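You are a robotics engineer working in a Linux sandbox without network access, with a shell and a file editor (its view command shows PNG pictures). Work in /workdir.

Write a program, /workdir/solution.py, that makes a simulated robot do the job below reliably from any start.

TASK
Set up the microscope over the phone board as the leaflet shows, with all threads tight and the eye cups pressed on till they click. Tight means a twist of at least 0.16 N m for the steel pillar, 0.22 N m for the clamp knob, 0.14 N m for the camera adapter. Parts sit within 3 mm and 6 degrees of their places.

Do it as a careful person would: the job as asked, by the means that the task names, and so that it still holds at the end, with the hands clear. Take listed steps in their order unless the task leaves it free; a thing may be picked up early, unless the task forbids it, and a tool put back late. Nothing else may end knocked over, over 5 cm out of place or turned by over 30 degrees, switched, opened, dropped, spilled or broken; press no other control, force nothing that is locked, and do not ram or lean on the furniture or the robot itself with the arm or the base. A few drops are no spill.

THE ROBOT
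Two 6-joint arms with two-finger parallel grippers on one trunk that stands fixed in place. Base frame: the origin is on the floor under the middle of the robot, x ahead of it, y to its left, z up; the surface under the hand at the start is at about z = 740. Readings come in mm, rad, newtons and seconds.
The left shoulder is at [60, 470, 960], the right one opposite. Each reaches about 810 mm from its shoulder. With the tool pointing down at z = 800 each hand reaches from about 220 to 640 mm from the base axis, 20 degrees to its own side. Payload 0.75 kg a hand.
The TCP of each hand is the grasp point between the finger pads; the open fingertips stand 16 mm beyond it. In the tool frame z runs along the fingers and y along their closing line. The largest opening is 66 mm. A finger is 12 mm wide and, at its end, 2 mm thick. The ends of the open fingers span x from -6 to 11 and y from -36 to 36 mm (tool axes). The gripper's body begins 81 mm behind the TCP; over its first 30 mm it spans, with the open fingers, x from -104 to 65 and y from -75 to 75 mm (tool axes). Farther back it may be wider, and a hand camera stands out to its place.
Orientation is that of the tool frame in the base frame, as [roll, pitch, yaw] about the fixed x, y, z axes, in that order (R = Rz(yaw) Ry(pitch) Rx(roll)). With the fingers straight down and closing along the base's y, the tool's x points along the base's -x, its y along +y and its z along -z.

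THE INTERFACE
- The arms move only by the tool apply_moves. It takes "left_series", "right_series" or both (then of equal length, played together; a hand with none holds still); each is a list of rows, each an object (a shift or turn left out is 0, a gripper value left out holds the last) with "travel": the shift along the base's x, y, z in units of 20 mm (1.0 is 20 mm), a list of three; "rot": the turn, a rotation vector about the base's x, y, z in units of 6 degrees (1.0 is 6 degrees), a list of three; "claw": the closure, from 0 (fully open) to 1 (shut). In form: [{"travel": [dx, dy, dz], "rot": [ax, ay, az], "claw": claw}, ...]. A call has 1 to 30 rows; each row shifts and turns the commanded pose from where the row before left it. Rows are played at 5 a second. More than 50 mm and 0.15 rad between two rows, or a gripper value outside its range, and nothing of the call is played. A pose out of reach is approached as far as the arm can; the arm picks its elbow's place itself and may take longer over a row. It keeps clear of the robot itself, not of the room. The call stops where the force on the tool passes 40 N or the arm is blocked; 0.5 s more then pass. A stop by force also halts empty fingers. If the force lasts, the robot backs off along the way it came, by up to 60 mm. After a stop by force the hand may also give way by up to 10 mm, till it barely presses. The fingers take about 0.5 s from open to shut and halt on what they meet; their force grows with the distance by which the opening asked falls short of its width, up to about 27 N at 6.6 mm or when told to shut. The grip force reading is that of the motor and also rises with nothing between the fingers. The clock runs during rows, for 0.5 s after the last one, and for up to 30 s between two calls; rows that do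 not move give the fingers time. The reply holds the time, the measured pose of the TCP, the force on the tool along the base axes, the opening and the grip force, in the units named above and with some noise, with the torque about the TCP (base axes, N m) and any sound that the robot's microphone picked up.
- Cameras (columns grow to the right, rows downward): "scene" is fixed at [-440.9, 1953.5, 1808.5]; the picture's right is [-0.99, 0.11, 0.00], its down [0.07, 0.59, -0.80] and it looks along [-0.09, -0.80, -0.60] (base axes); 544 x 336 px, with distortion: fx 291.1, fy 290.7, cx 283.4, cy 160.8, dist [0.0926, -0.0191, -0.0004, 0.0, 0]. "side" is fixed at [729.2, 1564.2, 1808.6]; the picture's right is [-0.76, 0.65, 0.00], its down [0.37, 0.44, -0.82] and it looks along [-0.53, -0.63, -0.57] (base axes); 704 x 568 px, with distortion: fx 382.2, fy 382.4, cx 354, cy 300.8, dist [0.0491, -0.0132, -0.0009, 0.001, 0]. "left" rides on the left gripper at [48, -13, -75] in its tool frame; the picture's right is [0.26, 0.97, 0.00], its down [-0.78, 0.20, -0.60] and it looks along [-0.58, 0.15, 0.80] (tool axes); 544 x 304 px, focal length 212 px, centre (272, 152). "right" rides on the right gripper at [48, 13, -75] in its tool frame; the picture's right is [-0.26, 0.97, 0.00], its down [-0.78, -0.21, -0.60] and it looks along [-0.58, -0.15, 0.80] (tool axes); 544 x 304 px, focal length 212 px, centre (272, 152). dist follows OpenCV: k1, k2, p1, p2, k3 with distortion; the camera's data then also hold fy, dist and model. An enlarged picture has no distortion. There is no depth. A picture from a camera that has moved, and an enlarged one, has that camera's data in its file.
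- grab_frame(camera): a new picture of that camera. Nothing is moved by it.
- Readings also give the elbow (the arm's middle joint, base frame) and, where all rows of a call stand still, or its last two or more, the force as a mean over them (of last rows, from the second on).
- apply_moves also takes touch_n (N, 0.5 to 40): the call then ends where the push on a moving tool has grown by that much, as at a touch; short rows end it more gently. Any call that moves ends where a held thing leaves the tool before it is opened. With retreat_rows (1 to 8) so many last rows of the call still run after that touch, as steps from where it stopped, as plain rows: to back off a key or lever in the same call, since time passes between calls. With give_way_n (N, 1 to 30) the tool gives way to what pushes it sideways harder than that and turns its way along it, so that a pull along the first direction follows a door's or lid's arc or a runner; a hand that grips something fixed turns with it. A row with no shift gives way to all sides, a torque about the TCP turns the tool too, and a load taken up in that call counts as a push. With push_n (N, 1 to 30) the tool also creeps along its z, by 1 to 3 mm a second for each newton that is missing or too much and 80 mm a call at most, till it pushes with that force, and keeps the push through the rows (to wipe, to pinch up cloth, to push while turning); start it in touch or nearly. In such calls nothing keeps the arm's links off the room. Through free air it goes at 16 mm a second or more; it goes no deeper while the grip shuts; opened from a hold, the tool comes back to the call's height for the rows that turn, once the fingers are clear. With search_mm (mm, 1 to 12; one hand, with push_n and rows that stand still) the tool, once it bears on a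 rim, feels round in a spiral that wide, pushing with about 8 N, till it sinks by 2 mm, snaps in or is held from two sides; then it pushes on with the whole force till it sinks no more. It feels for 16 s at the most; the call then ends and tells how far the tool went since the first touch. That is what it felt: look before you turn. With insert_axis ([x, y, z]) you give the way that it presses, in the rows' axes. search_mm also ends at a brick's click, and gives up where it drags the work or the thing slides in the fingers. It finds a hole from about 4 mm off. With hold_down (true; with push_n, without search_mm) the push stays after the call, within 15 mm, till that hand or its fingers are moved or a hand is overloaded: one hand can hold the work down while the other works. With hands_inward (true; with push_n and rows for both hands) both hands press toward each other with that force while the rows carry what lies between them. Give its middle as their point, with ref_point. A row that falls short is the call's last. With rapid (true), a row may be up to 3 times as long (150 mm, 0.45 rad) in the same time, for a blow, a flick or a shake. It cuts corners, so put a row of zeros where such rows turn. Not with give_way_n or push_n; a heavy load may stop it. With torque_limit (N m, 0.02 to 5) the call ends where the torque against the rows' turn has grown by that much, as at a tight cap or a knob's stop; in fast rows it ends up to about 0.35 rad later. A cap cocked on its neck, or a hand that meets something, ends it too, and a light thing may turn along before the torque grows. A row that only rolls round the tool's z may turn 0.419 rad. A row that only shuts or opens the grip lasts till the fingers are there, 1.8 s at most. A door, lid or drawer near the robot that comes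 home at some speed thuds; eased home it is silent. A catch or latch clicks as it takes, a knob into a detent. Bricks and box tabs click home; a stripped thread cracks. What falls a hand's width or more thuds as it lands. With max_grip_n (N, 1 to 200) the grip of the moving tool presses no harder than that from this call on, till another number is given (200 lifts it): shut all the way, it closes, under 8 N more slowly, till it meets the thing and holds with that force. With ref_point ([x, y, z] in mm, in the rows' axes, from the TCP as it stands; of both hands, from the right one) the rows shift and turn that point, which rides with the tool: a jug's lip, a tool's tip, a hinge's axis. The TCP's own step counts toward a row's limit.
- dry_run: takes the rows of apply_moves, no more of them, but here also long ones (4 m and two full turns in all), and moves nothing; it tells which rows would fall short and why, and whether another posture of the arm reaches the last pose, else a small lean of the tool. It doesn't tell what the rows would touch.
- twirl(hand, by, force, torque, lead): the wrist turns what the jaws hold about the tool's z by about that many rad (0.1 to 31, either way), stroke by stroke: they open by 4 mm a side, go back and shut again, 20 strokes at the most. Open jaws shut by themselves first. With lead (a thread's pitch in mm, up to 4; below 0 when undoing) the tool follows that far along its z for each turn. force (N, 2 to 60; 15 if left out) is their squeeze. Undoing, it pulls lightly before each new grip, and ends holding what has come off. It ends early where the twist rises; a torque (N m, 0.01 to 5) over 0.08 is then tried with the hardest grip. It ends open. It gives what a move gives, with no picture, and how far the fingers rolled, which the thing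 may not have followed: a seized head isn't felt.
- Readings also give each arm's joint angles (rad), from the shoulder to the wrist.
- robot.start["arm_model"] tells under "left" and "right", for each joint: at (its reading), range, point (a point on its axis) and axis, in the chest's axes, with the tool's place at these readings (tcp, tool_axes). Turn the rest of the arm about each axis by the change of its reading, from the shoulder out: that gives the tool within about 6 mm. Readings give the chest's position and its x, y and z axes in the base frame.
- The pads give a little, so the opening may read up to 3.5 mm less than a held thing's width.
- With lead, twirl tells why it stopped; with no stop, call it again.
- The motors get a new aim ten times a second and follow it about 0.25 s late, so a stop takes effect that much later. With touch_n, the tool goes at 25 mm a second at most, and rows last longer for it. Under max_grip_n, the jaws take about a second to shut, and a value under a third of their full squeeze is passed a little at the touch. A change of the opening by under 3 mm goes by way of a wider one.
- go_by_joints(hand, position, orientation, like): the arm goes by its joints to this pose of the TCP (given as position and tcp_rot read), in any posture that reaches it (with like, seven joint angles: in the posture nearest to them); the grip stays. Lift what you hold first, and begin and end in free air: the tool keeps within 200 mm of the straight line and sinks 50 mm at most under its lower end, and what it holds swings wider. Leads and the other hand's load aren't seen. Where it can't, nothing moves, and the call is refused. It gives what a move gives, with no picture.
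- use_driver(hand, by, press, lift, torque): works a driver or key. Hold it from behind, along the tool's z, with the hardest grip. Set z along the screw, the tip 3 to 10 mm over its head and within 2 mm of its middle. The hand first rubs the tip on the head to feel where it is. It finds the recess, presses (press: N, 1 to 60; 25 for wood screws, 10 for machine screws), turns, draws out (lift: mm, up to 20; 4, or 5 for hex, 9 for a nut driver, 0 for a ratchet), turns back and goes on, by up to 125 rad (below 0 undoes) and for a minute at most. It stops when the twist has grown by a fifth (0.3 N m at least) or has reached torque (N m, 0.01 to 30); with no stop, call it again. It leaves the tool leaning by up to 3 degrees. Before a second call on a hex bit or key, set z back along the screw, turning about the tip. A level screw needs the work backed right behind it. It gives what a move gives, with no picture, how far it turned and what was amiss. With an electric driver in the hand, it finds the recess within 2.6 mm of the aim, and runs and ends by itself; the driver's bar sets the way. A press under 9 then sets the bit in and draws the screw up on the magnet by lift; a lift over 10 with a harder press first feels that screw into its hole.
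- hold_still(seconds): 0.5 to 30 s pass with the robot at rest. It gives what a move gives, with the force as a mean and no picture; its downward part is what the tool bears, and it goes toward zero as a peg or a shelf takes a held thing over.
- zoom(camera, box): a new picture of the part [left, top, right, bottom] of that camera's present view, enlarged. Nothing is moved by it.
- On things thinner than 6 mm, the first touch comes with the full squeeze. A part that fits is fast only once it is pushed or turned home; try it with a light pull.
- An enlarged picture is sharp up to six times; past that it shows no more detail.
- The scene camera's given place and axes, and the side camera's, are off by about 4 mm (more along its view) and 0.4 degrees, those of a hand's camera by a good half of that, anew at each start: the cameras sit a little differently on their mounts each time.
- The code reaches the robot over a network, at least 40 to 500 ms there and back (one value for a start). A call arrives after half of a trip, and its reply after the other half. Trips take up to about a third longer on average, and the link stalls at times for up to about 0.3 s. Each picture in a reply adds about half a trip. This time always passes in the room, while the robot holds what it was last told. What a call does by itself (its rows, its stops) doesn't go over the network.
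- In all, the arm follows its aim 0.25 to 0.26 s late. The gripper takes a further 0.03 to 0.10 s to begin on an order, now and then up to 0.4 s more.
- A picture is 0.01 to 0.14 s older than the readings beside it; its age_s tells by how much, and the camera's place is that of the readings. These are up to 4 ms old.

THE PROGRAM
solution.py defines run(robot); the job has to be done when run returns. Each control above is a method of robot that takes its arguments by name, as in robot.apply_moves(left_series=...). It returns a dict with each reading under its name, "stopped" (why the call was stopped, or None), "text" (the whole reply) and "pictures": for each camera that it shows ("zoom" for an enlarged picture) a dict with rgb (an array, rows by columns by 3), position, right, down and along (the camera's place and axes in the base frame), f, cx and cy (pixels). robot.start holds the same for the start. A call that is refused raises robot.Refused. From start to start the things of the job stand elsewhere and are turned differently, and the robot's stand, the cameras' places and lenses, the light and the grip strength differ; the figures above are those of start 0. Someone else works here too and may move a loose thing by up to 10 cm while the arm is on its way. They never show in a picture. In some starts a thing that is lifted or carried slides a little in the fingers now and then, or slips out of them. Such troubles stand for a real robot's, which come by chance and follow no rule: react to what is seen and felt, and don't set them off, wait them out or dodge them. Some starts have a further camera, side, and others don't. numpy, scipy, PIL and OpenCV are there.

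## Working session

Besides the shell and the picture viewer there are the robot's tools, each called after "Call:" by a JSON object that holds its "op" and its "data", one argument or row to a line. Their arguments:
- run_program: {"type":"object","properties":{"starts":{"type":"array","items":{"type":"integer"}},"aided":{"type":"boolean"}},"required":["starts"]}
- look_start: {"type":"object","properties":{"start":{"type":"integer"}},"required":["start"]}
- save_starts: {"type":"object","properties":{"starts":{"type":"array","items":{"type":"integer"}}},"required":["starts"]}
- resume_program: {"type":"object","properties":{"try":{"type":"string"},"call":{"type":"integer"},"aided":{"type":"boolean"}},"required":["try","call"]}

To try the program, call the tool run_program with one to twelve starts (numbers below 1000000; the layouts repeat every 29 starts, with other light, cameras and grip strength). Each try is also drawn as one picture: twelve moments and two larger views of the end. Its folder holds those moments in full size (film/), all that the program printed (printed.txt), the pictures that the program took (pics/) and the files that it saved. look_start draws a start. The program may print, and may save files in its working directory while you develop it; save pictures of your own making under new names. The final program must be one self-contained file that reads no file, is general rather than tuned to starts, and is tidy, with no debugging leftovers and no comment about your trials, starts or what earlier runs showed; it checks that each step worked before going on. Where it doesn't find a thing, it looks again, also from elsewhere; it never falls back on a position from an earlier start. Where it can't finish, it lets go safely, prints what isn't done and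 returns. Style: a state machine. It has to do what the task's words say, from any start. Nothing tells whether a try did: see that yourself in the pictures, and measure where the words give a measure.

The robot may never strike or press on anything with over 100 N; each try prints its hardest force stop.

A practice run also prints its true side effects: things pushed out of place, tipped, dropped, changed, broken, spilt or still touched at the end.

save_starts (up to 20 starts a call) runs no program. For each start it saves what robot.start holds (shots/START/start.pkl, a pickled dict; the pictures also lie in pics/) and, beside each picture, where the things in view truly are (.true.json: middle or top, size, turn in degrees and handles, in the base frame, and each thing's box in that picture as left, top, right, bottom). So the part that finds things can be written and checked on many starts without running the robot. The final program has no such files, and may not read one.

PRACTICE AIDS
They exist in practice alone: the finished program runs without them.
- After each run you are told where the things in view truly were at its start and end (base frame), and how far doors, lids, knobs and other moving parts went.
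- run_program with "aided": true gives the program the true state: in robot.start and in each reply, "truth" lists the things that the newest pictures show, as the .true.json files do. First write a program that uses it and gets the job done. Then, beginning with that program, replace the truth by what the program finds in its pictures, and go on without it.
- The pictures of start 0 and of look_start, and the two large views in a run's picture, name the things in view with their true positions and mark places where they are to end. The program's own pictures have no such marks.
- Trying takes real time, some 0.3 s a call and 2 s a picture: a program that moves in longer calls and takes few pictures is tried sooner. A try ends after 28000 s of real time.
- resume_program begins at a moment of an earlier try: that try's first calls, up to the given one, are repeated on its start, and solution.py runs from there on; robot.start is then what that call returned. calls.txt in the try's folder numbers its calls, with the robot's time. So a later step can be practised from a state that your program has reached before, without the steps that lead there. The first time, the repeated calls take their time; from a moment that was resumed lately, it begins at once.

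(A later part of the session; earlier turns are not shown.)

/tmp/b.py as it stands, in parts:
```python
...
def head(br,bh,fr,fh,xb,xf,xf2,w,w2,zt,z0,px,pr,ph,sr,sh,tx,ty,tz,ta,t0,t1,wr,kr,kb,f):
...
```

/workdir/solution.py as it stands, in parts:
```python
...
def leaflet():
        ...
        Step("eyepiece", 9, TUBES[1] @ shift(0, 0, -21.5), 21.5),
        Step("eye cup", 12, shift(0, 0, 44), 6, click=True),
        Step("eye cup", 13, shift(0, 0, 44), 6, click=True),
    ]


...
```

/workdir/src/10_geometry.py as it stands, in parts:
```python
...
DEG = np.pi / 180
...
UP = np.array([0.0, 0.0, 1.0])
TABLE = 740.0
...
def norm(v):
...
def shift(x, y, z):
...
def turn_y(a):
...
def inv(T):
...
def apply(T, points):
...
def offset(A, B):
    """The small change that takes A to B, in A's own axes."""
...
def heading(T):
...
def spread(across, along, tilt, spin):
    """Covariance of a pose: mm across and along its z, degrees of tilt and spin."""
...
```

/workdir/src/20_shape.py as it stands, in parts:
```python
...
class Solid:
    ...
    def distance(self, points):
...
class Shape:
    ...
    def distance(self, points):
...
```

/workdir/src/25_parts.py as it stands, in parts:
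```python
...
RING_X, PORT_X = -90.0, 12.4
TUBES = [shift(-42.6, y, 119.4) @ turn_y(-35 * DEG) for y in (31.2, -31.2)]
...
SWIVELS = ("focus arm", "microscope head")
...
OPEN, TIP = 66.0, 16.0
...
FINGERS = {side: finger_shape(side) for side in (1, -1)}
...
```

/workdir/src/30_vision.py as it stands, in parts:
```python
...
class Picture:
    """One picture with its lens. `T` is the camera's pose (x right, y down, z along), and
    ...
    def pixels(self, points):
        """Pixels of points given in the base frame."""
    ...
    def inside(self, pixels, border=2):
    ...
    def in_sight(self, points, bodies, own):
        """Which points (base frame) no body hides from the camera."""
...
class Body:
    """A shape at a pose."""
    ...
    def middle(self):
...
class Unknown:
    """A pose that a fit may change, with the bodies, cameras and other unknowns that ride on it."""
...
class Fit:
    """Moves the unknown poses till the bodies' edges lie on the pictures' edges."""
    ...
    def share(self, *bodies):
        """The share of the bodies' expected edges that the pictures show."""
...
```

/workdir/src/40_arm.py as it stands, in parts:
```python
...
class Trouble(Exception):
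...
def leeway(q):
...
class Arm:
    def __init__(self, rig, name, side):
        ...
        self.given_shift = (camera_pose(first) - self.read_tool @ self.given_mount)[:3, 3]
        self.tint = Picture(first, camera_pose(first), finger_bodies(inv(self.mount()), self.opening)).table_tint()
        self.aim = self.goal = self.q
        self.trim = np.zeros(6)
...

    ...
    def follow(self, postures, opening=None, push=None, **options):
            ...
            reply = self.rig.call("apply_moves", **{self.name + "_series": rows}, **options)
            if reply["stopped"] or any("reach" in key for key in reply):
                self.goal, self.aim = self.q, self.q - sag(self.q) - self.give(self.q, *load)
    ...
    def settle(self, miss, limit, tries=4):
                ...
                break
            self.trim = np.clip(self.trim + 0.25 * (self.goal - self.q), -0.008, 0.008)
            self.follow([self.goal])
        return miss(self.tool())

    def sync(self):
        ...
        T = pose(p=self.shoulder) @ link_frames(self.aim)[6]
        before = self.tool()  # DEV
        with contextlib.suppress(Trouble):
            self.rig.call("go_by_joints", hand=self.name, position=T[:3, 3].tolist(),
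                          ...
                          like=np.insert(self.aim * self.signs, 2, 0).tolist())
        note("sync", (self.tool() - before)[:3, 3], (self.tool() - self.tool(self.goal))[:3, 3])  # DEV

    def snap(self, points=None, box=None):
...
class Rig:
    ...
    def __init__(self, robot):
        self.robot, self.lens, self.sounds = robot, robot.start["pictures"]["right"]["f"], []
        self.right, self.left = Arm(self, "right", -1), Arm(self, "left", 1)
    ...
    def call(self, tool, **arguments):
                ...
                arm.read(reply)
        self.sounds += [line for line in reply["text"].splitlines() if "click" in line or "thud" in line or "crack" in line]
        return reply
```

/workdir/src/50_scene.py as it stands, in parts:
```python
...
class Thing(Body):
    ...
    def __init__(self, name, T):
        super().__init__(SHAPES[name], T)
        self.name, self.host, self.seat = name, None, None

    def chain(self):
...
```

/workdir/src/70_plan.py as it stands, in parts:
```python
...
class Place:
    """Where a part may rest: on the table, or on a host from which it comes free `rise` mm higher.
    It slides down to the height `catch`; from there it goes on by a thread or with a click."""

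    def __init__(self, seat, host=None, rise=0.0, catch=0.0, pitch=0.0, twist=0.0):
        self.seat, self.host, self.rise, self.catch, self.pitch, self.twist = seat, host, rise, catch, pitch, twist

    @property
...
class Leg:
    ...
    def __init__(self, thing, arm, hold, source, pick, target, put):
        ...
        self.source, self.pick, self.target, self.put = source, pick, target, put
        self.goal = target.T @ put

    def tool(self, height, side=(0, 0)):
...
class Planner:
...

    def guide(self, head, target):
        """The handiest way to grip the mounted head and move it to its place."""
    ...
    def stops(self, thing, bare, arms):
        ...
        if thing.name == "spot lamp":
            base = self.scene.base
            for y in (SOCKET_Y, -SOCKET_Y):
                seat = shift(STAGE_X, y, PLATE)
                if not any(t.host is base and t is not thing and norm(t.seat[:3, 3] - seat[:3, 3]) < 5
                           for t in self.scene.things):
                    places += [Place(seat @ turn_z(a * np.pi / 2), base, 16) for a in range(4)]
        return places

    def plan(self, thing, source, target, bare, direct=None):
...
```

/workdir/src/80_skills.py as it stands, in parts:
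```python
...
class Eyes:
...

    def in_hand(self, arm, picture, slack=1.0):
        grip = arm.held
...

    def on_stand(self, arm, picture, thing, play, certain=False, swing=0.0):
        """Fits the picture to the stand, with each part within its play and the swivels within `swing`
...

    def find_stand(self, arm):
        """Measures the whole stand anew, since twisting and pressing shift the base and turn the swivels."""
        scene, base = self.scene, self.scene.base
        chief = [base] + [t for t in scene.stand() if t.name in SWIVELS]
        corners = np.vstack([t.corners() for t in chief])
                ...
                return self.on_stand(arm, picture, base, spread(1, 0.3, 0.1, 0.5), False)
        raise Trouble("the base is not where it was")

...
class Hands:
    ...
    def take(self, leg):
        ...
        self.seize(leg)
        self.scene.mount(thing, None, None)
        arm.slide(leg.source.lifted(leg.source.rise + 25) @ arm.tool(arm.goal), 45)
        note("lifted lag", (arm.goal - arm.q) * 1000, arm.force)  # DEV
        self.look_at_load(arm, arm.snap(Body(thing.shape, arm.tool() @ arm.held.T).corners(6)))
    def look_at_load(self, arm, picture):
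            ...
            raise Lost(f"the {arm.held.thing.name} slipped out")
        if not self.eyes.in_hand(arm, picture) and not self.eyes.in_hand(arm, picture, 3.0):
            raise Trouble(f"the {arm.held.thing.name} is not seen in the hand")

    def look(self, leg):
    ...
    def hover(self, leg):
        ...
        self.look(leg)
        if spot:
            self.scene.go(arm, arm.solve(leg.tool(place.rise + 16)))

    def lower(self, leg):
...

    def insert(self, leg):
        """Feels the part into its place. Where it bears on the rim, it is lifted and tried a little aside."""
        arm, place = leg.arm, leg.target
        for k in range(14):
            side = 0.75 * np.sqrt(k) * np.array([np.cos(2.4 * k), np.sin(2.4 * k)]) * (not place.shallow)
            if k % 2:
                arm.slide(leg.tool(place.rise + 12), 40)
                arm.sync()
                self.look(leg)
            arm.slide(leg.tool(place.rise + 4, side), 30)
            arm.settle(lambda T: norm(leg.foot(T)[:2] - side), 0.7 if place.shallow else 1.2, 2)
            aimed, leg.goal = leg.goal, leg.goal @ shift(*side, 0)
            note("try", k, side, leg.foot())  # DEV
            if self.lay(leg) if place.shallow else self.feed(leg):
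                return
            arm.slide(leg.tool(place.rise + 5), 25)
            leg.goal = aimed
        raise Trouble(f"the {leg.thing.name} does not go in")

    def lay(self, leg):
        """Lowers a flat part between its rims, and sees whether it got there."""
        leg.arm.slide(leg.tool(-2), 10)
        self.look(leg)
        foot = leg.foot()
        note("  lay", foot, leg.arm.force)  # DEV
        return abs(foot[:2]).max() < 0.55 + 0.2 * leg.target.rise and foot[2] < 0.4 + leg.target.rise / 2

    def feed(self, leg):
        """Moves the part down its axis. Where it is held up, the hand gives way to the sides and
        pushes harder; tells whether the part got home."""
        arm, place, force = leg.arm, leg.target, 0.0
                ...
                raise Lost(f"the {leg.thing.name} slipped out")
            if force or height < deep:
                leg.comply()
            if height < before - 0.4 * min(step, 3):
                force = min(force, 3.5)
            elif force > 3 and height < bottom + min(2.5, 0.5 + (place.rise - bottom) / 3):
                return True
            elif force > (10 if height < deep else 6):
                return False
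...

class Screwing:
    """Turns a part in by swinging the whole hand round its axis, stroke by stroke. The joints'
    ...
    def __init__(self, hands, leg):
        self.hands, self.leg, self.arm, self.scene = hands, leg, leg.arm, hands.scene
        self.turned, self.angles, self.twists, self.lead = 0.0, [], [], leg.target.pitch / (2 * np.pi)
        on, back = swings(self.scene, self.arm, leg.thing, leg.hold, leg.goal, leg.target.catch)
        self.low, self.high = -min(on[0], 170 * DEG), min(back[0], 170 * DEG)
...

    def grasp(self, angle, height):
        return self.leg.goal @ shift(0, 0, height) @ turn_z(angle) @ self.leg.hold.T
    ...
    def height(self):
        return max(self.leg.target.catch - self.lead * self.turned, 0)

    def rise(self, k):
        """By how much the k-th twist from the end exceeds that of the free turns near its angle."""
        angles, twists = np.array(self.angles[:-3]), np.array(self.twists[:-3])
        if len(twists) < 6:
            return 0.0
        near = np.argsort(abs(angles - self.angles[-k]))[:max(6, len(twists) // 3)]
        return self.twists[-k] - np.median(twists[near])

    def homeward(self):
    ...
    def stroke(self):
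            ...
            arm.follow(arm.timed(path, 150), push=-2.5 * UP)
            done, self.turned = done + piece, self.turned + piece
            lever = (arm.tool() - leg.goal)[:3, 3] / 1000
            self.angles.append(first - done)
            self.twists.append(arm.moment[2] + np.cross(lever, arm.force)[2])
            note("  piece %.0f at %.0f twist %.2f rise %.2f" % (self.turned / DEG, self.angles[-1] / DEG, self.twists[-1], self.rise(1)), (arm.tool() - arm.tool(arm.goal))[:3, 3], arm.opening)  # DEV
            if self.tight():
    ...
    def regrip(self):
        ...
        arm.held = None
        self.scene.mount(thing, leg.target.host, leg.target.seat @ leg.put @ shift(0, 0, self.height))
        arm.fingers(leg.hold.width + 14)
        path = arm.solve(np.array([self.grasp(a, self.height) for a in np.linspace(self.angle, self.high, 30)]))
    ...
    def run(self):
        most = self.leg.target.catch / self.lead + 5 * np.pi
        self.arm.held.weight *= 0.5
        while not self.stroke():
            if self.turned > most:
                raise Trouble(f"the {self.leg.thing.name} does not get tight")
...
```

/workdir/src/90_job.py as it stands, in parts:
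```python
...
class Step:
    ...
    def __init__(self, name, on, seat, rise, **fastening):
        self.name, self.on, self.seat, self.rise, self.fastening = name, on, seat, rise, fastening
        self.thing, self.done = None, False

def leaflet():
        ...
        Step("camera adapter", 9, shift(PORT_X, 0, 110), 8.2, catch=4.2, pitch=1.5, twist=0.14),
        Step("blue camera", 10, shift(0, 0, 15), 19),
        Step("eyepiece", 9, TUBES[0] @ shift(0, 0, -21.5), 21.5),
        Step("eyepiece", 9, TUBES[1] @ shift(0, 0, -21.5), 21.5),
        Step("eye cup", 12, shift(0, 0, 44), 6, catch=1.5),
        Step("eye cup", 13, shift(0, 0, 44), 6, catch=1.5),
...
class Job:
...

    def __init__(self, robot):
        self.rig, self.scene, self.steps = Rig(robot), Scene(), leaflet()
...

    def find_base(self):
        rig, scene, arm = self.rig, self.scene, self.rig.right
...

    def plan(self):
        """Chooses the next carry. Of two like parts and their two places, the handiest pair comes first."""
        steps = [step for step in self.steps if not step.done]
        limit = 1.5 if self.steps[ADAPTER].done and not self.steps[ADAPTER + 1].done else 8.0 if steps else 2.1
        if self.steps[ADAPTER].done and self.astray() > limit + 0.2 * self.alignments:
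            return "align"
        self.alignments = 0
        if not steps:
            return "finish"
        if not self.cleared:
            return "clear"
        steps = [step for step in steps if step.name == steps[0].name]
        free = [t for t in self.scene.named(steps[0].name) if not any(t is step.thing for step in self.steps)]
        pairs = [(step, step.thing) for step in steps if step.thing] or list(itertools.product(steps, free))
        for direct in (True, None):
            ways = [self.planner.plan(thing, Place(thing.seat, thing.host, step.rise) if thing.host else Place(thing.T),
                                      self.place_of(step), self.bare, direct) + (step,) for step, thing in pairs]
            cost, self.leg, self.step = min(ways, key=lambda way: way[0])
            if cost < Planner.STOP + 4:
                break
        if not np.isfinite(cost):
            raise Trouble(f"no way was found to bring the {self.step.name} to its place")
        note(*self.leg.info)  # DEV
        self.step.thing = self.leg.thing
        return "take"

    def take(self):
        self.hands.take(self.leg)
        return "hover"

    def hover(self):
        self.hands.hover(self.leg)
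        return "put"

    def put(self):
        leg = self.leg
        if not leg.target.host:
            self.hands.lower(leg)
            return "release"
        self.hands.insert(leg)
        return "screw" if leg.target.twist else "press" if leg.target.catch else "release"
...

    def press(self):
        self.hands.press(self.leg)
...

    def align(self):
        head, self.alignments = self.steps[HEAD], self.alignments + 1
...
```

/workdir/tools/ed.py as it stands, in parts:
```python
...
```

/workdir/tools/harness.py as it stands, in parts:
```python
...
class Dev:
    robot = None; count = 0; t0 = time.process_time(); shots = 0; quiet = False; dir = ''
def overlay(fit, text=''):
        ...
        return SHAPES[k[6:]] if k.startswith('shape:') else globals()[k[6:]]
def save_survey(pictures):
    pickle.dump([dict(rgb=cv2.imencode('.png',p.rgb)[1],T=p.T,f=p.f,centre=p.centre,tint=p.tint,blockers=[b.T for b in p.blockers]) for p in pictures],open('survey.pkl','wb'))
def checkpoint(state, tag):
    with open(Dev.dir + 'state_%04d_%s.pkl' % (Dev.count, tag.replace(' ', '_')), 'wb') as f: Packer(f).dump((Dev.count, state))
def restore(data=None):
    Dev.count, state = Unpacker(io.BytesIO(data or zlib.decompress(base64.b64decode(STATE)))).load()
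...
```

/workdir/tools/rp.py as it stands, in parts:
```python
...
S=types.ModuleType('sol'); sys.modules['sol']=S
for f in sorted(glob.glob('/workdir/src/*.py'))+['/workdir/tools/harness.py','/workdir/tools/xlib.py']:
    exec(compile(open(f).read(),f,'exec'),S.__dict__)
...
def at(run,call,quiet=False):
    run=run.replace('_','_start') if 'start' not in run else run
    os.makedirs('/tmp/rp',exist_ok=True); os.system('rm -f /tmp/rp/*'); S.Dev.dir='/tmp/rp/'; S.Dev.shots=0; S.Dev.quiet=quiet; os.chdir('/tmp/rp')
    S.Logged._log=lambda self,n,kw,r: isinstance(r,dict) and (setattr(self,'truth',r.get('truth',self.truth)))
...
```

```bash
cd /workdir
cat > /tmp/e4.py <<'EOF'
from ed import sub
sub('40','''        self.sounds += [line for line in reply["text"].splitlines() if "click" in line or "thud" in line or "crack" in line]
''','''        self.clicks += "snap" in reply["text"] or "click" in reply["text"]
''')
sub('40','''self.robot, self.lens, self.sounds = robot, robot.start["pictures"]["right"]["f"], []''','''self.robot, self.lens, self.clicks = robot, robot.start["pictures"]["right"]["f"], 0''')
sub('40','''            if reply["stopped"] or any(''','''            log_move(self, way, load, push, len(rows))  # DEV
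            if reply["stopped"] or any(''')
sub('40','''        note("sync", (self.tool() - before)[:3, 3], (self.tool() - self.tool(self.goal))[:3, 3])  # DEV
''','''        log_move(self, None, None, None, 0)  # DEV
''')
sub('40','''        before = self.tool()  # DEV
''','')
sub('/workdir/tools/harness.py','def save_survey','''def log_move(arm, way, load, push, rows):
    with open(Dev.dir + 'moves.pkl', 'ab') as f: pickle.dump(dict(n=Dev.count, arm=arm.name, goal=arm.goal, aim=arm.aim, q=arm.q, way=way, load=load, push=push, rows=rows, trim=arm.trim, state=Dev.state), f)
def save_survey''')
sub('/workdir/tools/harness.py',"dir = ''","dir = ''; state = ''")
sub('/workdir/tools/harness.py',"def checkpoint(state, tag):\n","def checkpoint(state, tag):\n    Dev.state = tag\n")
sub('/workdir/tools/harness.py',"open('survey.pkl','wb')","open(Dev.dir+'survey%04d.pkl'%Dev.count,'wb')")

sub('70','''    It slides down to the height `catch`; from there it goes on by a thread or with a click."""

    def __init__(self, seat, host=None, rise=0.0, catch=0.0, pitch=0.0, twist=0.0):
        self.seat, self.host, self.rise, self.catch, self.pitch, self.twist = seat, host, rise, catch, pitch, twist
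''','''    A thread takes it at the height `catch`."""

    def __init__(self, seat, host=None, rise=0.0, catch=0.0, pitch=0.0, twist=0.0, click=False):
        self.seat, self.host, self.rise = seat, host, rise
        self.catch, self.pitch, self.twist, self.click = catch, pitch, twist, click
''')
sub('70','''        self.goal = target.T @ put
''','''        self.goal, self.tries, self.fast = target.T @ put, 0, not (target.twist or target.click)
''')
sub('70','''    def guide(self, head, target):''','''    def aside(self, leg, bare):
        """A leg that takes the held part to the handiest free spot on the table."""
        k, h = self.arms.index(leg.arm), HOLDS[leg.thing.name].index(leg.hold)
        places = [place for place in self.stops(leg.thing, bare, [leg.arm]) if not place.host]
        costs = np.array([self.costs(leg.thing, place)[k, h] for place in places])
        if not np.isfinite(costs).any():
            raise Trouble(f"there is nowhere to put the {leg.thing.name} down")
        stop, turn = np.unravel_index(costs.argmin(), costs.shape)
        return Leg(leg.thing, leg.arm, leg.hold, leg.source, leg.pick, places[stop], symmetries(leg.thing.name)[turn])

    def guide(self, head, target):''')
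sub('70',"k, h = self.arms.index(leg.arm), HOLDS[leg.thing.name].index(leg.hold)","k, h = self.arms.index(leg.arm), [np.allclose(hold.T, leg.hold.T) for hold in HOLDS[leg.thing.name]].index(True)")
sub('50','self.name, self.host, self.seat = name, None, None','self.name, self.host, self.seat = name, None, None\n        self.turned, self.twists = 0.0, []')

s=open('/workdir/src/80_skills.py').read()
a=s.index('    def in_hand('); b=s.index('    def on_stand(')
s=s[:a]+'''    def in_hand(self, arm, picture):
        """Measures how the part sits between the fingers, where it may have slid or swung."""
        grip, best = arm.held, (0.0, None)
        others = [t for t in self.scene.things if t is not grip.thing]
        for slack, swing in ((1, 0), (3, 0), (3, 18), (3, -18), (3, 40), (3, -40), (3, 65), (3, -65)):
            pad = picture.tool @ grip.hold.pad
            seen = Body(grip.thing.shape, pad @ turn_y(swing * DEG) @ inv(grip.hold.pad) @ grip.T)
            cov = np.diag((np.array([1.5 * slack, 0.4, 1.5 * slack, DEG, 3 * DEG * slack, 1.2 * DEG]) ** 2))
            fit = Fit([picture], [seen], [Unknown(pad, cov, [seen])], others)
            fit.run()
            T = unspun(grip.thing, inv(picture.tool) @ seen.T, grip.T)
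            note("hand", grip.thing.name, slack, swing, fit.share(seen), offset(grip.T, T) * D6, "open", arm.opening, fit=fit)  # DEV
            if fit.share(seen) > best[0] + 0.04:
                best = fit.share(seen), T
            if best[0] > (0.68 if slack == 1 else 0.56):
                break
        if best[0] < 0.45:
            raise Trouble(f"the {grip.thing.name} is not seen in the hand")
        grip.T = best[1]

'''+s[b:]
a=s.index('    def find_stand(')
s=s[:a]+'''    def view(self, arm, things, near, far, margin):
        """A picture of the things from a nearby spot that shows much of each."""
        corners = np.vstack([thing.corners(margin) for thing in things])
        postures = self.scene.viewpoints(arm, corners.mean(0), near, far, arm.opening, 58 * DEG)
        postures = sorted(postures, key=lambda q: norm((q - arm.goal) * LEVERS))[:48:4]
        if not postures:
            raise Lost(f"the {arm.name} arm has nowhere to look at the {things[0].name} from")
        self.scene.go(arm, max(postures, key=lambda q: np.prod([1 + self.sight(arm, q, t) for t in things])))
        return arm.snap(corners)

'''+s[a:]
a=s.index('        scene, base = self.scene, self.scene.base\n        chief'); b=s.index('        raise Trouble("the base is not where it was")')
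s=s[:a]+'''        base = self.scene.base
        chief = [base] + [t for t in self.scene.stand() if t.name in SWIVELS]
        for reach in (4.0, 4.0, 15.0, 30.0):
            with contextlib.suppress(Lost):
                picture = self.view(arm, chief, 220, 320, 2 * reach)
                self.on_stand(arm, picture, base, spread(reach, 0.3, 0.1, reach / 2), swing=4.0)
                return self.on_stand(arm, picture, base, spread(1, 0.3, 0.1, 0.5))
'''+s[b:]
a=s.index('    def insert('); b=s.index('    def lay(')
s=s[:a]+'''    def insert(self, leg):
        """Feels the part into its place. Where it bears on the rim, it is lifted and tried a little aside."""
        arm, place = leg.arm, leg.target
        for k in range(12):
            side = 0.65 * np.sqrt(max(k - 1, 0)) * np.array([np.cos(2.4 * k), np.sin(2.4 * k)]) * (not place.shallow)
            leg.goal = leg.goal @ shift(*side, 0)
            self.descend(leg)
            note("try", k, side, leg.foot())  # DEV
            if self.lay(leg) if place.shallow else self.feed(leg, 6 + 4 * (k > 5)):
                return
            arm.slide(leg.tool(place.rise + 13), 35)
            arm.sync()
            self.look(leg)
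        raise Trouble(f"the {leg.thing.name} does not go in")

    @staticmethod
    def descend(leg):
        """Comes down to just over the rim in steps, each of which takes out some of the last one's miss."""
        for height in (8, 4.5, 2, 5, 2, 5, 2):
            leg.arm.slide(leg.tool(leg.target.rise + height), 30)
            leg.arm.correct(0.4)
            if height < 3 and norm(leg.foot()[:2]) < 1.2:
                break

'''+s[b:]
a=s.index('    def press('); b=s.index('    def align(')
s=s[:a]+'''    def press(self, leg, heard):
        """Presses the part on, harder each time, till the robot has heard more clicks than before."""
        for force in (5, 9, 13):
            if leg.arm.rig.clicks > heard:
                break
            leg.arm.slide(leg.tool(0), 12, push=-force * leg.goal[:3, 2])
            note("press", force, leg.foot(), leg.arm.force, leg.arm.rig.clicks)  # DEV
        return leg.arm.rig.clicks > heard

'''+s[b:]
a=s.index('class Screwing')
s=s[:a].rstrip('\n')+'''

    def withdraw(self, leg):
        """Draws a carried part out of its place, or the open hand off the part."""
        arm = leg.arm
        if self.carries(leg):
            foot = leg.foot()
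            if norm(foot[:2]) < 15 and foot[2] < leg.target.rise + 14:
                arm.slide(leg.tool(leg.target.rise + 16, foot[:2]), 35)
            return
        if arm.held and not leg.thing.host:
            leg.thing.T = arm.tool() @ arm.held.T
        arm.held = None
        arm.fingers(leg.hold.opening)
        if leg.thing.shape.distance(apply(inv(leg.thing.T) @ arm.tool(), [TIP * UP]))[0] < 12:
            with contextlib.suppress(Trouble):
                arm.slide(arm.tool() @ shift(0, 0, -BACK), 50)

    def carries(self, leg):
        return bool(leg.arm.held) and not leg.thing.host and self.holds(leg.arm, leg.hold.width)


'''+s[a:]
open('/workdir/src/80_skills.py','w').write(s)
sub('80','''        if not self.eyes.in_hand(arm, picture) and not self.eyes.in_hand(arm, picture, 3.0):
            raise Trouble(f"the {arm.held.thing.name} is not seen in the hand")
''','''        self.eyes.in_hand(arm, picture)
''')
sub('80','''    def feed(self, leg):
        """Moves the part down its axis. Where it is held up, the hand gives way to the sides and
        pushes harder; tells whether the part got home."""''','''    def feed(self, leg, most):
        """Moves the part down its axis, giving way to the sides. Where it is held up, the hand pushes
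        harder, on the rim with a little over `most` newtons; tells whether the part got home."""''')
sub('80','''            if force or height < deep:
                leg.comply()
            if height < before - 0.4 * min(step, 3):
''','''            sinks = height < before - 0.4 * min(step, 3)
            if (force and sinks) or height < deep:
                leg.comply()
            if sinks:
''')
sub('80','elif force > (10 if height < deep else 6):','elif force > (10 if height < deep else most):')
sub('80','''        if spot:
            self.scene.go(arm, arm.solve(leg.tool(place.rise + 16)))
''','''        way = arm.solve(np.array([leg.tool(height) for height in (place.rise + 16, place.rise, 0)]))
        gaps = self.scene.gaps(*arm.balls(way, leg.hold.width + 2), self.scene.obstacles(leg.thing))
        if leeway(way).min() < -0.03 or gaps.min() < -3.5:
            leg.tries += 2
            raise Trouble(f"the {leg.thing.name} sits badly in the hand")
        if spot:
            self.scene.go(arm, way[0])
''')
sub('80','''        self.turned, self.angles, self.twists, self.lead = 0.0, [], [], leg.target.pitch / (2 * np.pi)
''','''        self.thing, self.lead = leg.thing, leg.target.pitch / (2 * np.pi)
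        self.mount()
''')
sub('80','self.lead * self.turned, 0)','self.lead * self.thing.turned, 0)')
sub('80','''    def grasp(self, angle, height):''','''    def mount(self):
        self.scene.mount(self.thing, self.leg.target.host, self.leg.target.seat @ shift(0, 0, self.height))

    def grasp(self, angle, height):''')
sub('80','''        angles, twists = np.array(self.angles[:-3]), np.array(self.twists[:-3])
        if len(twists) < 6:
            return 0.0
        near = np.argsort(abs(angles - self.angles[-k]))[:max(6, len(twists) // 3)]
        return self.twists[-k] - np.median(twists[near])
''','''        if len(self.thing.twists) < 9:
            return 0.0
        angles, twists = np.array(self.thing.twists).T
        near = np.argsort(abs(angles[:-3] - angles[-k]))[:max(6, len(twists) // 3)]
        return twists[-k] - np.median(twists[near])
''')
sub('80','done, self.turned = done + piece, self.turned + piece','done, self.thing.turned = done + piece, self.thing.turned + piece')
sub('80','''            self.angles.append(first - done)
            self.twists.append(arm.moment[2] + np.cross(lever, arm.force)[2])
''','''            self.thing.twists.append((first - done, arm.moment[2] + np.cross(lever, arm.force)[2]))
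''')
sub('80','(self.turned / DEG, self.angles[-1] / DEG, self.twists[-1], self.rise(1))','(self.thing.turned / DEG, (first - done) / DEG, self.thing.twists[-1][1], self.rise(1))')
sub('80','''        self.scene.mount(thing, leg.target.host, leg.target.seat @ leg.put @ shift(0, 0, self.height))
''','''        self.mount()
''')
sub('80','''        most = self.leg.target.catch / self.lead + 5 * np.pi
''','''        most = max(self.leg.target.catch / self.lead, self.thing.turned - 2 * np.pi) + 4 * np.pi
''')
sub('80','if self.turned > most:','if self.thing.turned > most:')
sub('80','''        self.scene.mount(thing, None, None)
        arm.slide(leg.source''','''        self.scene.mount(thing, None, None)
        thing.turned, thing.twists = 0.0, []
        arm.slide(leg.source''')
sub('40','''            self.trim = np.clip(self.trim + 0.25 * (self.goal - self.q), -0.008, 0.008)
            self.follow([self.goal])
        return miss(self.tool())
''','''            self.correct(0.25)
            self.follow([self.goal])

    def correct(self, share):
        self.trim = np.clip(self.trim + share * (self.goal - self.q), -0.008, 0.008)
''')

sub('90','6, catch=1.5','6, click=True',2)
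sub('90','shift(0, 0, 15), 19)','shift(0, 0, 14), 20)')
sub('90','shift(0, 0, -21.5), 21.5)','shift(0, 0, -22.3), 22.3)',2)
s=open('/workdir/src/90_job.py').read()
a=s.index('    def __init__(self, robot):'); b=s.index('    def find_base(')
s=s[:a]+'''    PATIENCE = 7

    def __init__(self, robot):
        self.rig, self.scene, self.steps = Rig(robot), Scene(), leaflet()
        self.planner, self.hands = Planner(self.rig, self.scene), Hands(self.scene)
        self.state, self.calibration, self.bare, self.step, self.leg = "find_base", None, None, None, None
        self.cleared, self.alignments, self.mishaps, self.clicks = False, 0, 0, 0

    def run(self):
        while self.state:
            self.advance()

    def advance(self):
        try:
            self.state = getattr(self, self.state)()
        except Trouble as trouble:
            print(f"In the state '{self.state}': {trouble}.")
            note("TROUBLE", self.state, trouble)  # DEV
            self.mishaps += 1
            if self.mishaps > self.PATIENCE:
                self.state = {"give_up": "finish", "finish": None}.get(self.state, "give_up")
            elif self.leg and self.state != "finish":
                self.state = "recover"

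'''+s[b:]
a=s.index('    def plan(self):')
s=s[:a]+'''    def plan(self):
        """Chooses the next carry. Of two like parts and their two places, the handiest pair comes first."""
        steps, self.leg = [step for step in self.steps if not step.done], None
        limit = 1.5 if self.steps[ADAPTER].done and not self.steps[ADAPTER + 1].done else 8.0 if steps else 2.1
        if self.steps[ADAPTER].done and self.alignments < 5 and self.astray() > limit + 0.2 * self.alignments:
            return "align"
        if not steps:
            return "finish"
        if not self.cleared:
            return "clear"
        steps = [step for step in steps if step.name == steps[0].name]
        free = [t for t in self.scene.named(steps[0].name) if not any(t is step.thing for step in self.steps)]
        pairs = [(step, step.thing) for step in steps if step.thing] or list(itertools.product(steps, free))
        threaded = self.engaged(*pairs[0])
        for direct in (True, threaded or None):
            ways = [self.planner.plan(thing, Place(thing.seat, thing.host, step.rise) if thing.host else Place(thing.T),
                                      self.place_of(step), self.bare, direct) + (step,) for step, thing in pairs]
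            cost, leg, self.step = min(ways, key=lambda way: way[0])
            if cost < Planner.STOP + 4:
                break
        if not np.isfinite(cost):
            raise Trouble(f"no way was found to bring the {self.step.name} to its place")
        note(*leg.info)  # DEV
        self.leg, self.step.thing = leg, leg.thing
        return "seize" if threaded else "take"

    def engaged(self, step, thing):
        """Whether the part has been turned into its thread."""
        if not (thing.host and thing.turned):
            return False
        return thing.turned < 4 * np.pi or offset(step.seat, thing.seat)[2] < self.place_of(step).catch - 1.5

    def take(self):
        self.hands.take(self.leg)
        return "hover"

    def seize(self):
        leg = self.leg
        leg.pick = leg.put
        leg.goal = self.hands.seize(leg) @ inv(leg.thing.seat) @ leg.target.seat @ leg.put
        leg.arm.held.weight = 0.0
        return "screw"

    def hover(self):
        self.hands.hover(self.leg)
        return "put"

    def put(self):
        leg, self.clicks = self.leg, self.rig.clicks
        if not leg.target.host:
            self.hands.lower(leg)
            return "release"
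        self.hands.insert(leg)
        self.scene.mount(leg.thing, leg.target.host, leg.target.seat)
        return "screw" if leg.target.twist else "press" if leg.target.click else "release"

    def screw(self):
        Screwing(self.hands, self.leg).run()
        self.leg.fast = True
        return "release"

    def press(self):
        self.leg.fast = self.hands.press(self.leg, self.clicks)
        return "release"

    def release(self):
        leg = self.leg
        self.hands.let_go(leg)
        if not leg.target.host:
            self.hands.eyes.on_table(leg.arm, leg.thing)
            return "plan"
        self.scene.mount(leg.thing, leg.target.host, leg.target.seat)
        return "check"

    def check(self):
        leg, eyes = self.leg, self.hands.eyes
        picture = leg.arm.snap(leg.thing.corners(25))
        if leg.target.twist or leg.target.click:
            eyes.find_stand(leg.arm)
        if not self.judge(eyes.on_stand(leg.arm, picture, leg.thing, spread(1.5, 3, 2, 3))[1]):
            raise Trouble(f"the {leg.thing.name} does not seem to sit right")
        return "plan"

    def judge(self, seat):
        """Tells whether the part sits in the leg's place. A step is done once its part sits and is fast."""
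        leg, step = self.leg, self.step
        miss = offset(leg.target.seat, seat)
        note("CHECK", leg.thing.name, miss * D6, truth(leg.thing.name)[-1:])  # DEV
        sits = (leg.thing.host is leg.target.host and norm(miss[:2]) < 2.3 and abs(miss[2]) < 1.9
                and norm(miss[3:5]) < 4 * DEG and (abs(miss[5]) < 4.5 * DEG or leg.thing.name in SWIVELS))
        if not sits:
            self.scene.mount(leg.thing, leg.thing.host, seat)
        elif leg.target.seat is step.seat and (leg.fast or leg.target.click or self.mishaps > 3):
            step.done, step.fast, self.mishaps, self.alignments = True, leg.fast, 0, 0
        return sits

    def astray(self):
        """How far the head and its eye cups are from their places over the base, at worst."""
        points = [(0, 0, 0), (RING_X / 3, 0, 0)] + [apply(tube, (0, 0, 32)) for tube in TUBES]
        misses = apply(self.steps[HEAD].thing.T, points) - apply(self.layout()[HEAD].T, points)
        return np.linalg.norm(misses, axis=1).max()

    def align(self):
        head, self.alignments = self.steps[HEAD], self.alignments + 1
        place = Place(inv(self.scene.base.T) @ self.layout()[HEAD].T, self.scene.base)
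        self.leg = self.planner.guide(head.thing, place)
        self.hands.align(self.leg)
        for step in (self.steps[head.on], head):
            self.scene.mount(step.thing, step.thing.host, step.seat)
        self.hands.eyes.find_stand(self.leg.arm)
        note("ALIGNED", self.astray(), np.array([heading(t.T) / DEG for t in (self.scene.base, self.steps[6].thing, head.thing)]), truth("focus arm"), truth("microscope head"))  # DEV
        return "plan"

    def recover(self):
        """Gets the hand clear after a mishap. A part that is still held is tried again, and then put
        down to be taken anew; any other is looked for."""
        leg, hands = self.leg, self.hands
        hands.withdraw(leg)
        if hands.carries(leg):
            hands.eyes.find_stand(leg.arm)
            leg.tries += 1
            if leg.tries > 1:
                self.planner.failures.append((leg.arm, leg.goal @ leg.hold.T @ shift(0, 0, -BACK)))
                self.leg = self.planner.aside(leg, self.bare)
            return "hover"
        self.planner.failures.append((leg.arm, leg.source.T @ leg.pick @ leg.hold.T @ shift(0, 0, -BACK)))
        return "inspect" if leg.thing.host or norm((leg.thing.middle - self.scene.base.middle)[:2]) < 130 else "seek"

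    def inspect(self):
        """Takes a second look at a part that should be on the stand."""
        leg, eyes, last = self.leg, self.hands.eyes, self.leg.thing.T
        eyes.find_stand(leg.arm)
        if leg.thing is self.steps[HEAD].thing and self.steps[HEAD].done:
            return "plan"
        if not leg.thing.host and leg.target.host:
            self.scene.mount(leg.thing, leg.target.host, leg.target.seat)
        for play in (spread(1.5, 3, 2, 3), spread(4, 7, 6, 8)) if leg.thing.host else ():
            with contextlib.suppress(Lost):
                self.judge(eyes.on_stand(leg.arm, eyes.view(leg.arm, [leg.thing], 130, 230, 30), leg.thing, play)[1])
                return "plan"
        self.scene.mount(leg.thing, None, None)
        leg.thing.T = last
        return "seek"

    def seek(self):
        """Looks for a part that was moved or has fallen: round its last place first, then all over the table."""
        scene, thing = self.scene, self.leg.thing
        last, blocks, things = thing.middle, scene.blocks, scene.things
        top = thing.shape.high[2] if thing.shape.high[2] > 85 else 45
        scene.blocks = blocks + [block((-125, -125, 0), (125, 125, top), shift(*last[:2], TABLE))]
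        scene.things = [t for t in things if t is not thing and not (
            t.name == "board rest" and thing.name == "phone board")]
        try:
            for reach in (150, 150, 1000):
                found = self.look_for([thing.name], lambda cells: np.linalg.norm(cells[..., :2] - last[:2], axis=-1) < reach)[0]
                if found:
                    thing.T, things = found[0].T, scene.things + [thing] + found[1:]
                    return "plan"
        finally:
            scene.blocks, scene.things = blocks, things
        raise Trouble(f"the {thing.name} was not found again")

    def give_up(self):
        """Puts down what is held, if there is a place for it."""
        if self.leg:
            self.hands.withdraw(self.leg)
            if self.hands.carries(self.leg):
                leg = self.planner.aside(self.leg, self.bare)
                self.scene.go(leg.arm, leg.arm.solve(leg.tool(20)))
                self.hands.lower(leg)
                self.hands.let_go(leg)
        return "finish"

    def finish(self):
        for arm in self.rig.arms:
            self.scene.park(arm)

    def report(self):
        left = [f"the {step.name} is not in its place" if not step.done else f"the {step.name} may not be fast"
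                for step in self.steps if not (step.done and step.fast)]
        if self.steps[ADAPTER].done and self.astray() > 3:
            left.append(f"the head stands {self.astray():.1f} mm off its place")
        print("Not done: " + "; ".join(left) + "." if left else "The microscope is set up.")


def run(robot):
    job = Job(robot)
    job.run()
    job.report()
'''
open('/workdir/src/90_job.py','w').write(s)
sub('90','self.thing, self.done = None, False','self.thing, self.done, self.fast = None, False, False')
EOF
tools/py /tmp/e4.py; ls runs/028_start*/survey* runs/0{1,2}*/survey*.pkl; cat tools/sv.py; python3 tools/n.py 028_14 -k 'found|scan|blocks' | cut -c1-200
```

```text
runs/015_start0/survey.pkl
runs/015_start13/survey.pkl
runs/015_start18/survey.pkl
runs/019_start0/survey.pkl
runs/019_start13/survey.pkl
runs/028_start13/survey.pkl
runs/028_start13/survey.pkl
runs/028_start14/survey.pkl
runs/028_start14/survey.pkl
runs/028_start16/survey.pkl
runs/028_start16/survey.pkl
runs/028_start9/survey.pkl
runs/028_start9/survey.pkl
"""survey pictures of a run"""
import sys; sys.path.insert(0,'/workdir/tools')
from data import *
def survey(run):
    out=[]
    for d in pickle.load(open(f'/workdir/runs/{run}/survey.pkl','rb')):
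        p=Picture(dict(rgb=cv2.imdecode(d['rgb'],1),f=d['f'],cx=d['centre'][0]+0.5,cy=d['centre'][1]+0.5),d['T'],[Body(s,T,1.0) for s,T in zip(FINGERS.values(),d['blockers'])],d['tint'])
        out.append(p)
    return out
if __name__=='__main__':
    P=survey(sys.argv[1]); ims=[]
    for p in P:
        im=p.rgb[...,::-1].copy()
        if len(sys.argv)>2:
            x=np.array([float(v) for v in sys.argv[2].split(',')]); px=p.pixels(x)
            if not p.inside(px,-30): continue
            cv2.circle(im,tuple(px.astype(int).tolist()),30,(0,0,255),1)
        ims.append(im[::-1,::-1])
    mont(ims,2 if len(ims)<7 else 4)
80 found leaflet [622.3 -223.15 740.52] 154995.44 0.86
80 found focus arm [516.32 290.81 740.5] 6877.36 0.90
80 found microscope head [543.43 -611.9 740.95] 4116.84 0.73
80 found stage mat [274.8 -95.17 739.8] 6853.71 0.87
80 found lamp holder [518.64 -476.01 739.99] 5336.93 0.82
80 found blue camera [299.56 -383.97 740.44] 4272.91 0.91
80 found eye cup [290.85 -283.29 740.01] 2242.95 0.86
80 found clamp knob [490.72 105.94 740.02] 2061.02 0.95
80 found spot lamp [426.29 -354.39 743.66] 1833.13 0.80
80 found spot lamp [224.75 -541.1 744.15] 1202.60 0.77
80 found eyepiece [525.39 -376.88 739.8] 1170.67 0.77
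80 found eye cup [592.8 -498.04 738.91] 1167.48 0.85
80 found eyepiece [396.71 -435.13 739.66] 1085.51 0.71
80 found brass washer [571.36 123.31 739.94] 1103.16 0.92
80 found red collar [368.12 95.27 739.91] 742.92 0.91
80 blocks [(array([-200., -945., 0.]), array([1200., -742., 1600.])), (array([190., -730., 740.]), array([196., -526., 785.])), (array([238., 140., 740.]), array([310., 212., 785.])), (array([520., 36
```

```bash
cd /workdir && cat > tools/sv.py <<'EOF'
"""survey evaluation: tools/py tools/sv.py RUN [-v]"""
import sys,time,json
from rp import *
def survey(run):
    out=[]
    for d in pickle.load(open(sorted(glob.glob(f'/workdir/runs/{run}/survey*.pkl'))[0],'rb')):
        out.append(S.Picture(dict(rgb=cv2.imdecode(d['rgb'],1),f=d['f'],cx=d['centre'][0]+0.5,cy=d['centre'][1]+0.5),d['T'],[S.Body(s,T,1.0) for s,T in zip(S.FINGERS.values(),d['blockers'])],d['tint']))
    return out
def truths(run):
    k=int(run.split('start')[1])%29; T=[]
    for f in glob.glob(f'/workdir/shots/{k}/pics/*.true.json'):
        for t in json.load(open(f))['things']:
            if not any(u['centre']==t['centre'] for u in T): T.append(t)
    return T
def base_of(run,P):
    f=f'/workdir/runs/{run}/base.pkl'
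    if not os.path.exists(f): pickle.dump(S.Search(P,[]).find(['base'])[0].T,open(f,'wb'))
    return S.Thing('base',pickle.load(open(f,'rb')))
def evaluate(run):
    os.makedirs('/tmp/rp/'+run,exist_ok=True); os.system(f'rm -f /tmp/rp/{run}/*'); S.Dev.dir=f'/tmp/rp/{run}/'; S.Dev.shots=0
    P=survey(run); base=base_of(run,P); t0=time.process_time()
    s=S.Search(P,[base]); names=[st.name for st in S.leaflet()]+['leaflet','lamp holder']
    F=s.find(names); T=truths(run); out=[]
    for t in T:
        d=[np.linalg.norm(f.middle[:2]-t['centre'][:2]) for f in F if f.name==t['name']]
        if not d or min(d)>16: out.append(f"MISS {t['name']} {t['centre']}")
    for f in F:
        d=[np.linalg.norm(f.middle[:2]-t['centre'][:2]) for t in T if f.name==t['name']]
        if d and min(d)>16: out.append(f"FALSE {f.name} {f.middle}")
    print(run,len(P),'pics %.0fs'%(time.process_time()-t0),'base',base.T[:2,3].round(),'low',(s.low-base.T[:2,3]).round(),'found',len(F),out,'blocks',[np.r_[b.shape.low[:2],b.shape.high[:2]].round().astype(int).tolist() for b in s.blocks()[1:]],flush=True)
    return P,s,F
if __name__=='__main__':
    for r in sys.argv[1:]: evaluate(r)
EOF
(tools/py tools/sv.py 028_start14 028_start9 019_start0 & tools/py tools/sv.py 028_start13 028_start16 015_start18; wait) 2>&1 | cut -c1-500
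```

```text
Traceback (most recent call last):
  File "/workdir/tools/sv.py", line 33, in <module>
    for r in sys.argv[1:]: evaluate(r)
                           ~~~~~~~~^^^
  File "/workdir/tools/sv.py", line 21, in evaluate
    P=survey(run); base=base_of(run,P); t0=time.process_time()
                        ~~~~~~~^^^^^^^
  File "/workdir/tools/sv.py", line 17, in base_of
    if not os.path.exists(f): pickle.dump(S.Search(P,[]).find(['base'])[0].T,open(f,'wb'))
                                          ~~~~~~~~~~~~~~~~~~~~~~~~~~~~~^^^
IndexError: list index out of range
Traceback (most recent call last):
  File "/workdir/tools/sv.py", line 33, in <module>
    for r in sys.argv[1:]: evaluate(r)
                           ~~~~~~~~^^^
  File "/workdir/tools/sv.py", line 21, in evaluate
    P=survey(run); base=base_of(run,P); t0=time.process_time()
                        ~~~~~~~^^^^^^^
  File "/workdir/tools/sv.py", line 17, in base_of
    if not os.path.exists(f): pickle.dump(S.Search(P,[]).find(['base'])[0].T,open(f,'wb'))
                                          ~~~~~~~~~~~~~~~~~~~~~~~~~~~~~^^^
IndexError: list index out of range
```

```bash
cd /workdir && cat > /tmp/e5.py <<'EOF'
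from ed import sub
sub('/workdir/tools/sv.py','''    f=f'/workdir/runs/{run}/base.pkl'
    if not os.path.exists(f): pickle.dump(S.Search(P,[]).find(['base'])[0].T,open(f,'wb'))
    return S.Thing('base',pickle.load(open(f,'rb')))''','''    S.Dev.robot=None
    f=sorted(glob.glob(f'/workdir/runs/{run}/state_*_survey.pkl'))[0]
    return S.Thing('base',S.restore(open(f,'rb').read()).scene.base.T)''')
EOF
tools/py /tmp/e5.py; (tools/py tools/sv.py 028_start14 028_start9 019_start0 & tools/py tools/sv.py 028_start13 028_start16 015_start18; wait) 2>&1 | cut -c1-500
```

```text
028_start13 18 pics 33s base [521. -63.] low [-346. -568.] found 19 [] blocks [[190, -628, 250, -262], [190, -226, 250, 518], [586, 458, 748, 518]]
028_start14 20 pics 56s base [ 466. -160.] low [-291. -585.] found 15 ['MISS phone board [280.0, 175.0, 754.0]', 'MISS steel pillar [521.0, -12.0, 826.0]', 'MISS camera adapter [476.0, -321.0, 757.0]'] blocks [[190, -730, 196, -526], [238, 140, 310, 212], [520, 362, 682, 518], [664, -118, 814, -22]]
028_start16 18 pics 34s base [476. -64.] low [-271. -567.] found 19 [] blocks [[526, 458, 676, 518]]
Traceback (most recent call last):
  File "/workdir/tools/sv.py", line 33, in <module>
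    for r in sys.argv[1:]: evaluate(r)
                           ~~~~~~~~^^^
  File "/workdir/tools/sv.py", line 21, in evaluate
    P=survey(run); base=base_of(run,P); t0=time.process_time()
                        ~~~~~~~^^^^^^^
  File "/workdir/tools/sv.py", line 17, in base_of
    f=sorted(glob.glob(f'/workdir/runs/{run}/state_*_survey.pkl'))[0]
      ~~~~~~~~~~~~~~~~~~~~~~~~~~~~~~~~~~~~~~~~~~~~~~~~~~~~~~~~~~~~^^^
IndexError: list index out of range
028_start9 18 pics 69s base [ 466. -116.] low [-273. -569.] found 18 ['MISS spot lamp [618.0, -514.0, 748.0]'] blocks [[532, 404, 688, 506], [694, 38, 820, 104]]
Traceback (most recent call last):
  File "/workdir/tools/sv.py", line 33, in <module>
    for r in sys.argv[1:]: evaluate(r)
                           ~~~~~~~~^^^
  File "/workdir/tools/sv.py", line 21, in evaluate
    P=survey(run); base=base_of(run,P); t0=time.process_time()
                        ~~~~~~~^^^^^^^
  File "/workdir/tools/sv.py", line 18, in base_of
    return S.Thing('base',S.restore(open(f,'rb').read()).scene.base.T)
                          ^^^^^^^^^^^^^^^^^^^^^^^^^^^^^^^^^^^^^^^^^
AttributeError: 'Scene' object has no attribute 'base'
```

```bash
cd /workdir && cat > /tmp/t.py <<'EOF'
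from sv import *
ims=[]
for run,x in (('028_start14',(280,175,754)),('028_start14',(521,-12,800)),('028_start14',(476,-321,757)),('028_start9',(618,-514,748))):
    P=survey(run); n=0
    for p in P:
        x=np.array(x,float); px=p.pixels(x)
        if not p.inside(px,5) or S.apply(S.inv(p.T),x)[2]<0 or not p.in_sight(x[None],[],None)[0]: continue
        im=cv2.copyMakeBorder(p.rgb[...,::-1],110,110,110,110,0); u,v=px.astype(int)
        ims.append(im[v:v+220,u:u+220][::-1,::-1].copy()); n+=1
        if n==3: break
    ims+=[np.zeros((220,220,3),np.uint8)]*(3-n)
mont(ims,6)
EOF
tools/py /tmp/t.py; grep confirm /tmp/rp/028_start14/notes.txt | grep -E 'board|pillar|adapter' | cut -c1-100 | head -40;  grep confirm /tmp/rp/028_start9/notes.txt | grep -E 'lamp' | cut -c1-100 | head -20
```

```text
[44 0s cpu10] f006 confirm steel pillar [ 512.27 -454.93  739.8 ] 0.28
[44 0s cpu10] f007 confirm steel pillar [ 881.12 -589.24  740.02] 0.03
[44 0s cpu10] f008 confirm steel pillar [280.9  182.71 740.15] 0.32
[44 0s cpu36] f018 confirm steel pillar [ 881.12 -589.24  740.02] 0.03
[44 0s cpu38] f025 confirm steel pillar [264.17 159.4  739.61] 0.31
[44 0s cpu38] f026 confirm phone board [ 201.25 -645.86  751.31] 0.18
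[44 0s cpu39] f028 confirm phone board [ 198.54 -647.03  751.75] 0.19
[44 0s cpu39] f029 confirm phone board [ 198.12 -610.23  751.67] 0.18
[44 0s cpu39] f030 confirm phone board [ 197.94 -621.75  752.06] 0.17
[44 0s cpu39] f031 confirm phone board [ 197.36 -468.6   751.29] 0.23
[44 0s cpu40] f033 confirm phone board [ 197.29 -473.6   751.61] 0.21
[44 0s cpu40] f034 confirm camera adapter [ 192.64 -642.94  739.98] 0.01
[44 0s cpu45] f035 confirm steel pillar [ 881.12 -589.24  740.02] 0.03
[44 0s cpu46] f036 confirm steel pillar [886.77 521.29 740.03] 0.07
[44 0s cpu46] f037 confirm phone board [ 198.12 -610.23  751.67] 0.18
[44 0s cpu46] f038 confirm phone board [ 198.2  -623.75  751.88] 0.16
[44 0s cpu46] f039 confirm phone board [ 201.36 -659.57  751.47] 0.16
[44 0s cpu46] f040 confirm phone board [ 198.47 -663.36  751.7 ] 0.18
[44 0s cpu47] f041 confirm phone board [ 197.79 -516.07  751.9 ] 0.24
[44 0s cpu47] f042 confirm steel pillar [886.4  461.72 740.03] 0.05
[44 0s cpu47] f043 confirm phone board [ 197.55 -499.42  751.87] 0.17
[44 0s cpu47] f044 confirm camera adapter [ 192.64 -642.94  739.98] 0.01
[44 0s cpu47] f045 confirm camera adapter [ 186.45 -660.68  740.09] 0.01
[44 0s cpu47] f046 confirm camera adapter [ 192.18 -444.73  740.07] 0.10
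[44 0s cpu54] f047 confirm steel pillar [ 881.12 -589.24  740.02] 0.03
[44 0s cpu54] f048 confirm steel pillar [886.77 521.29 740.03] 0.07
[44 0s cpu54] f049 confirm phone board [ 198.12 -610.23  751.67] 0.18
[44 0s cpu54] f050 confirm phone board [ 198.2  -623.75  751.88] 0.16
[44 0s cpu54] f051 confirm phone board [ 201.36 -659.57  751.47] 0.16
[44 0s cpu55] f052 confirm phone board [ 198.47 -663.36  751.7 ] 0.18
[44 0s cpu55] f053 confirm steel pillar [886.4  461.72 740.03] 0.05
[44 0s cpu55] f054 confirm phone board [ 197.88 -592.97  751.85] 0.20
[44 0s cpu55] f055 confirm phone board [ 197.31 -562.25  751.62] 0.23
[44 0s cpu55] f056 confirm camera adapter [ 192.64 -642.94  739.98] 0.01
[44 0s cpu56] f057 confirm camera adapter [ 186.45 -660.68  740.09] 0.01
[44 0s cpu56] f058 confirm camera adapter [ 192.18 -444.73  740.07] 0.10
[42 0s cpu87] f005 confirm lamp holder [ 517.07 -430.47  740.85] 0.74
[42 0s cpu88] f007 confirm clamp knob [491.04 181.22 740.04] 0.89
[42 0s cpu89] f012 confirm spot lamp [ 673.02 -416.13  747.26] 0.69
[42 0s cpu90] f013 confirm spot lamp [203.16 399.18 746.96] 0.23
[42 0s cpu90] f014 confirm spot lamp [202.84 498.77 747.53] 0.26
[42 0s cpu90] f015 confirm spot lamp [ 672.34 -415.71  747.38] 0.45
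[42 0s cpu108] f023 confirm spot lamp [199.49 313.41 756.55] 0.27
[42 0s cpu108] f024 confirm spot lamp [203.    99.1  746.76] 0.27
[42 0s cpu108] f025 confirm spot lamp [202.95 315.47 747.53] 0.23
[42 0s cpu108] f026 confirm spot lamp [203.28 216.65 746.72] 0.21
[42 0s cpu109] f027 confirm spot lamp [202.95 111.42 746.83] 0.21
[42 0s cpu109] f028 confirm spot lamp [203.05 404.75 747.35] 0.26
[42 0s cpu124] f035 confirm spot lamp [203.19 266.81 747.  ] 0.21
[42 0s cpu124] f036 confirm spot lamp [203.02 229.17 747.29] 0.28
[42 0s cpu124] f037 confirm spot lamp [203.07 350.76 747.28] 0.26
[42 0s cpu124] f038 confirm spot lamp [203.16 150.3  746.94] 0.24
[42 0s cpu125] f039 confirm spot lamp [203.59  46.97 745.18] 0.45
[42 0s cpu125] f041 confirm spot lamp [203.22 127.33 745.53] 0.35
```

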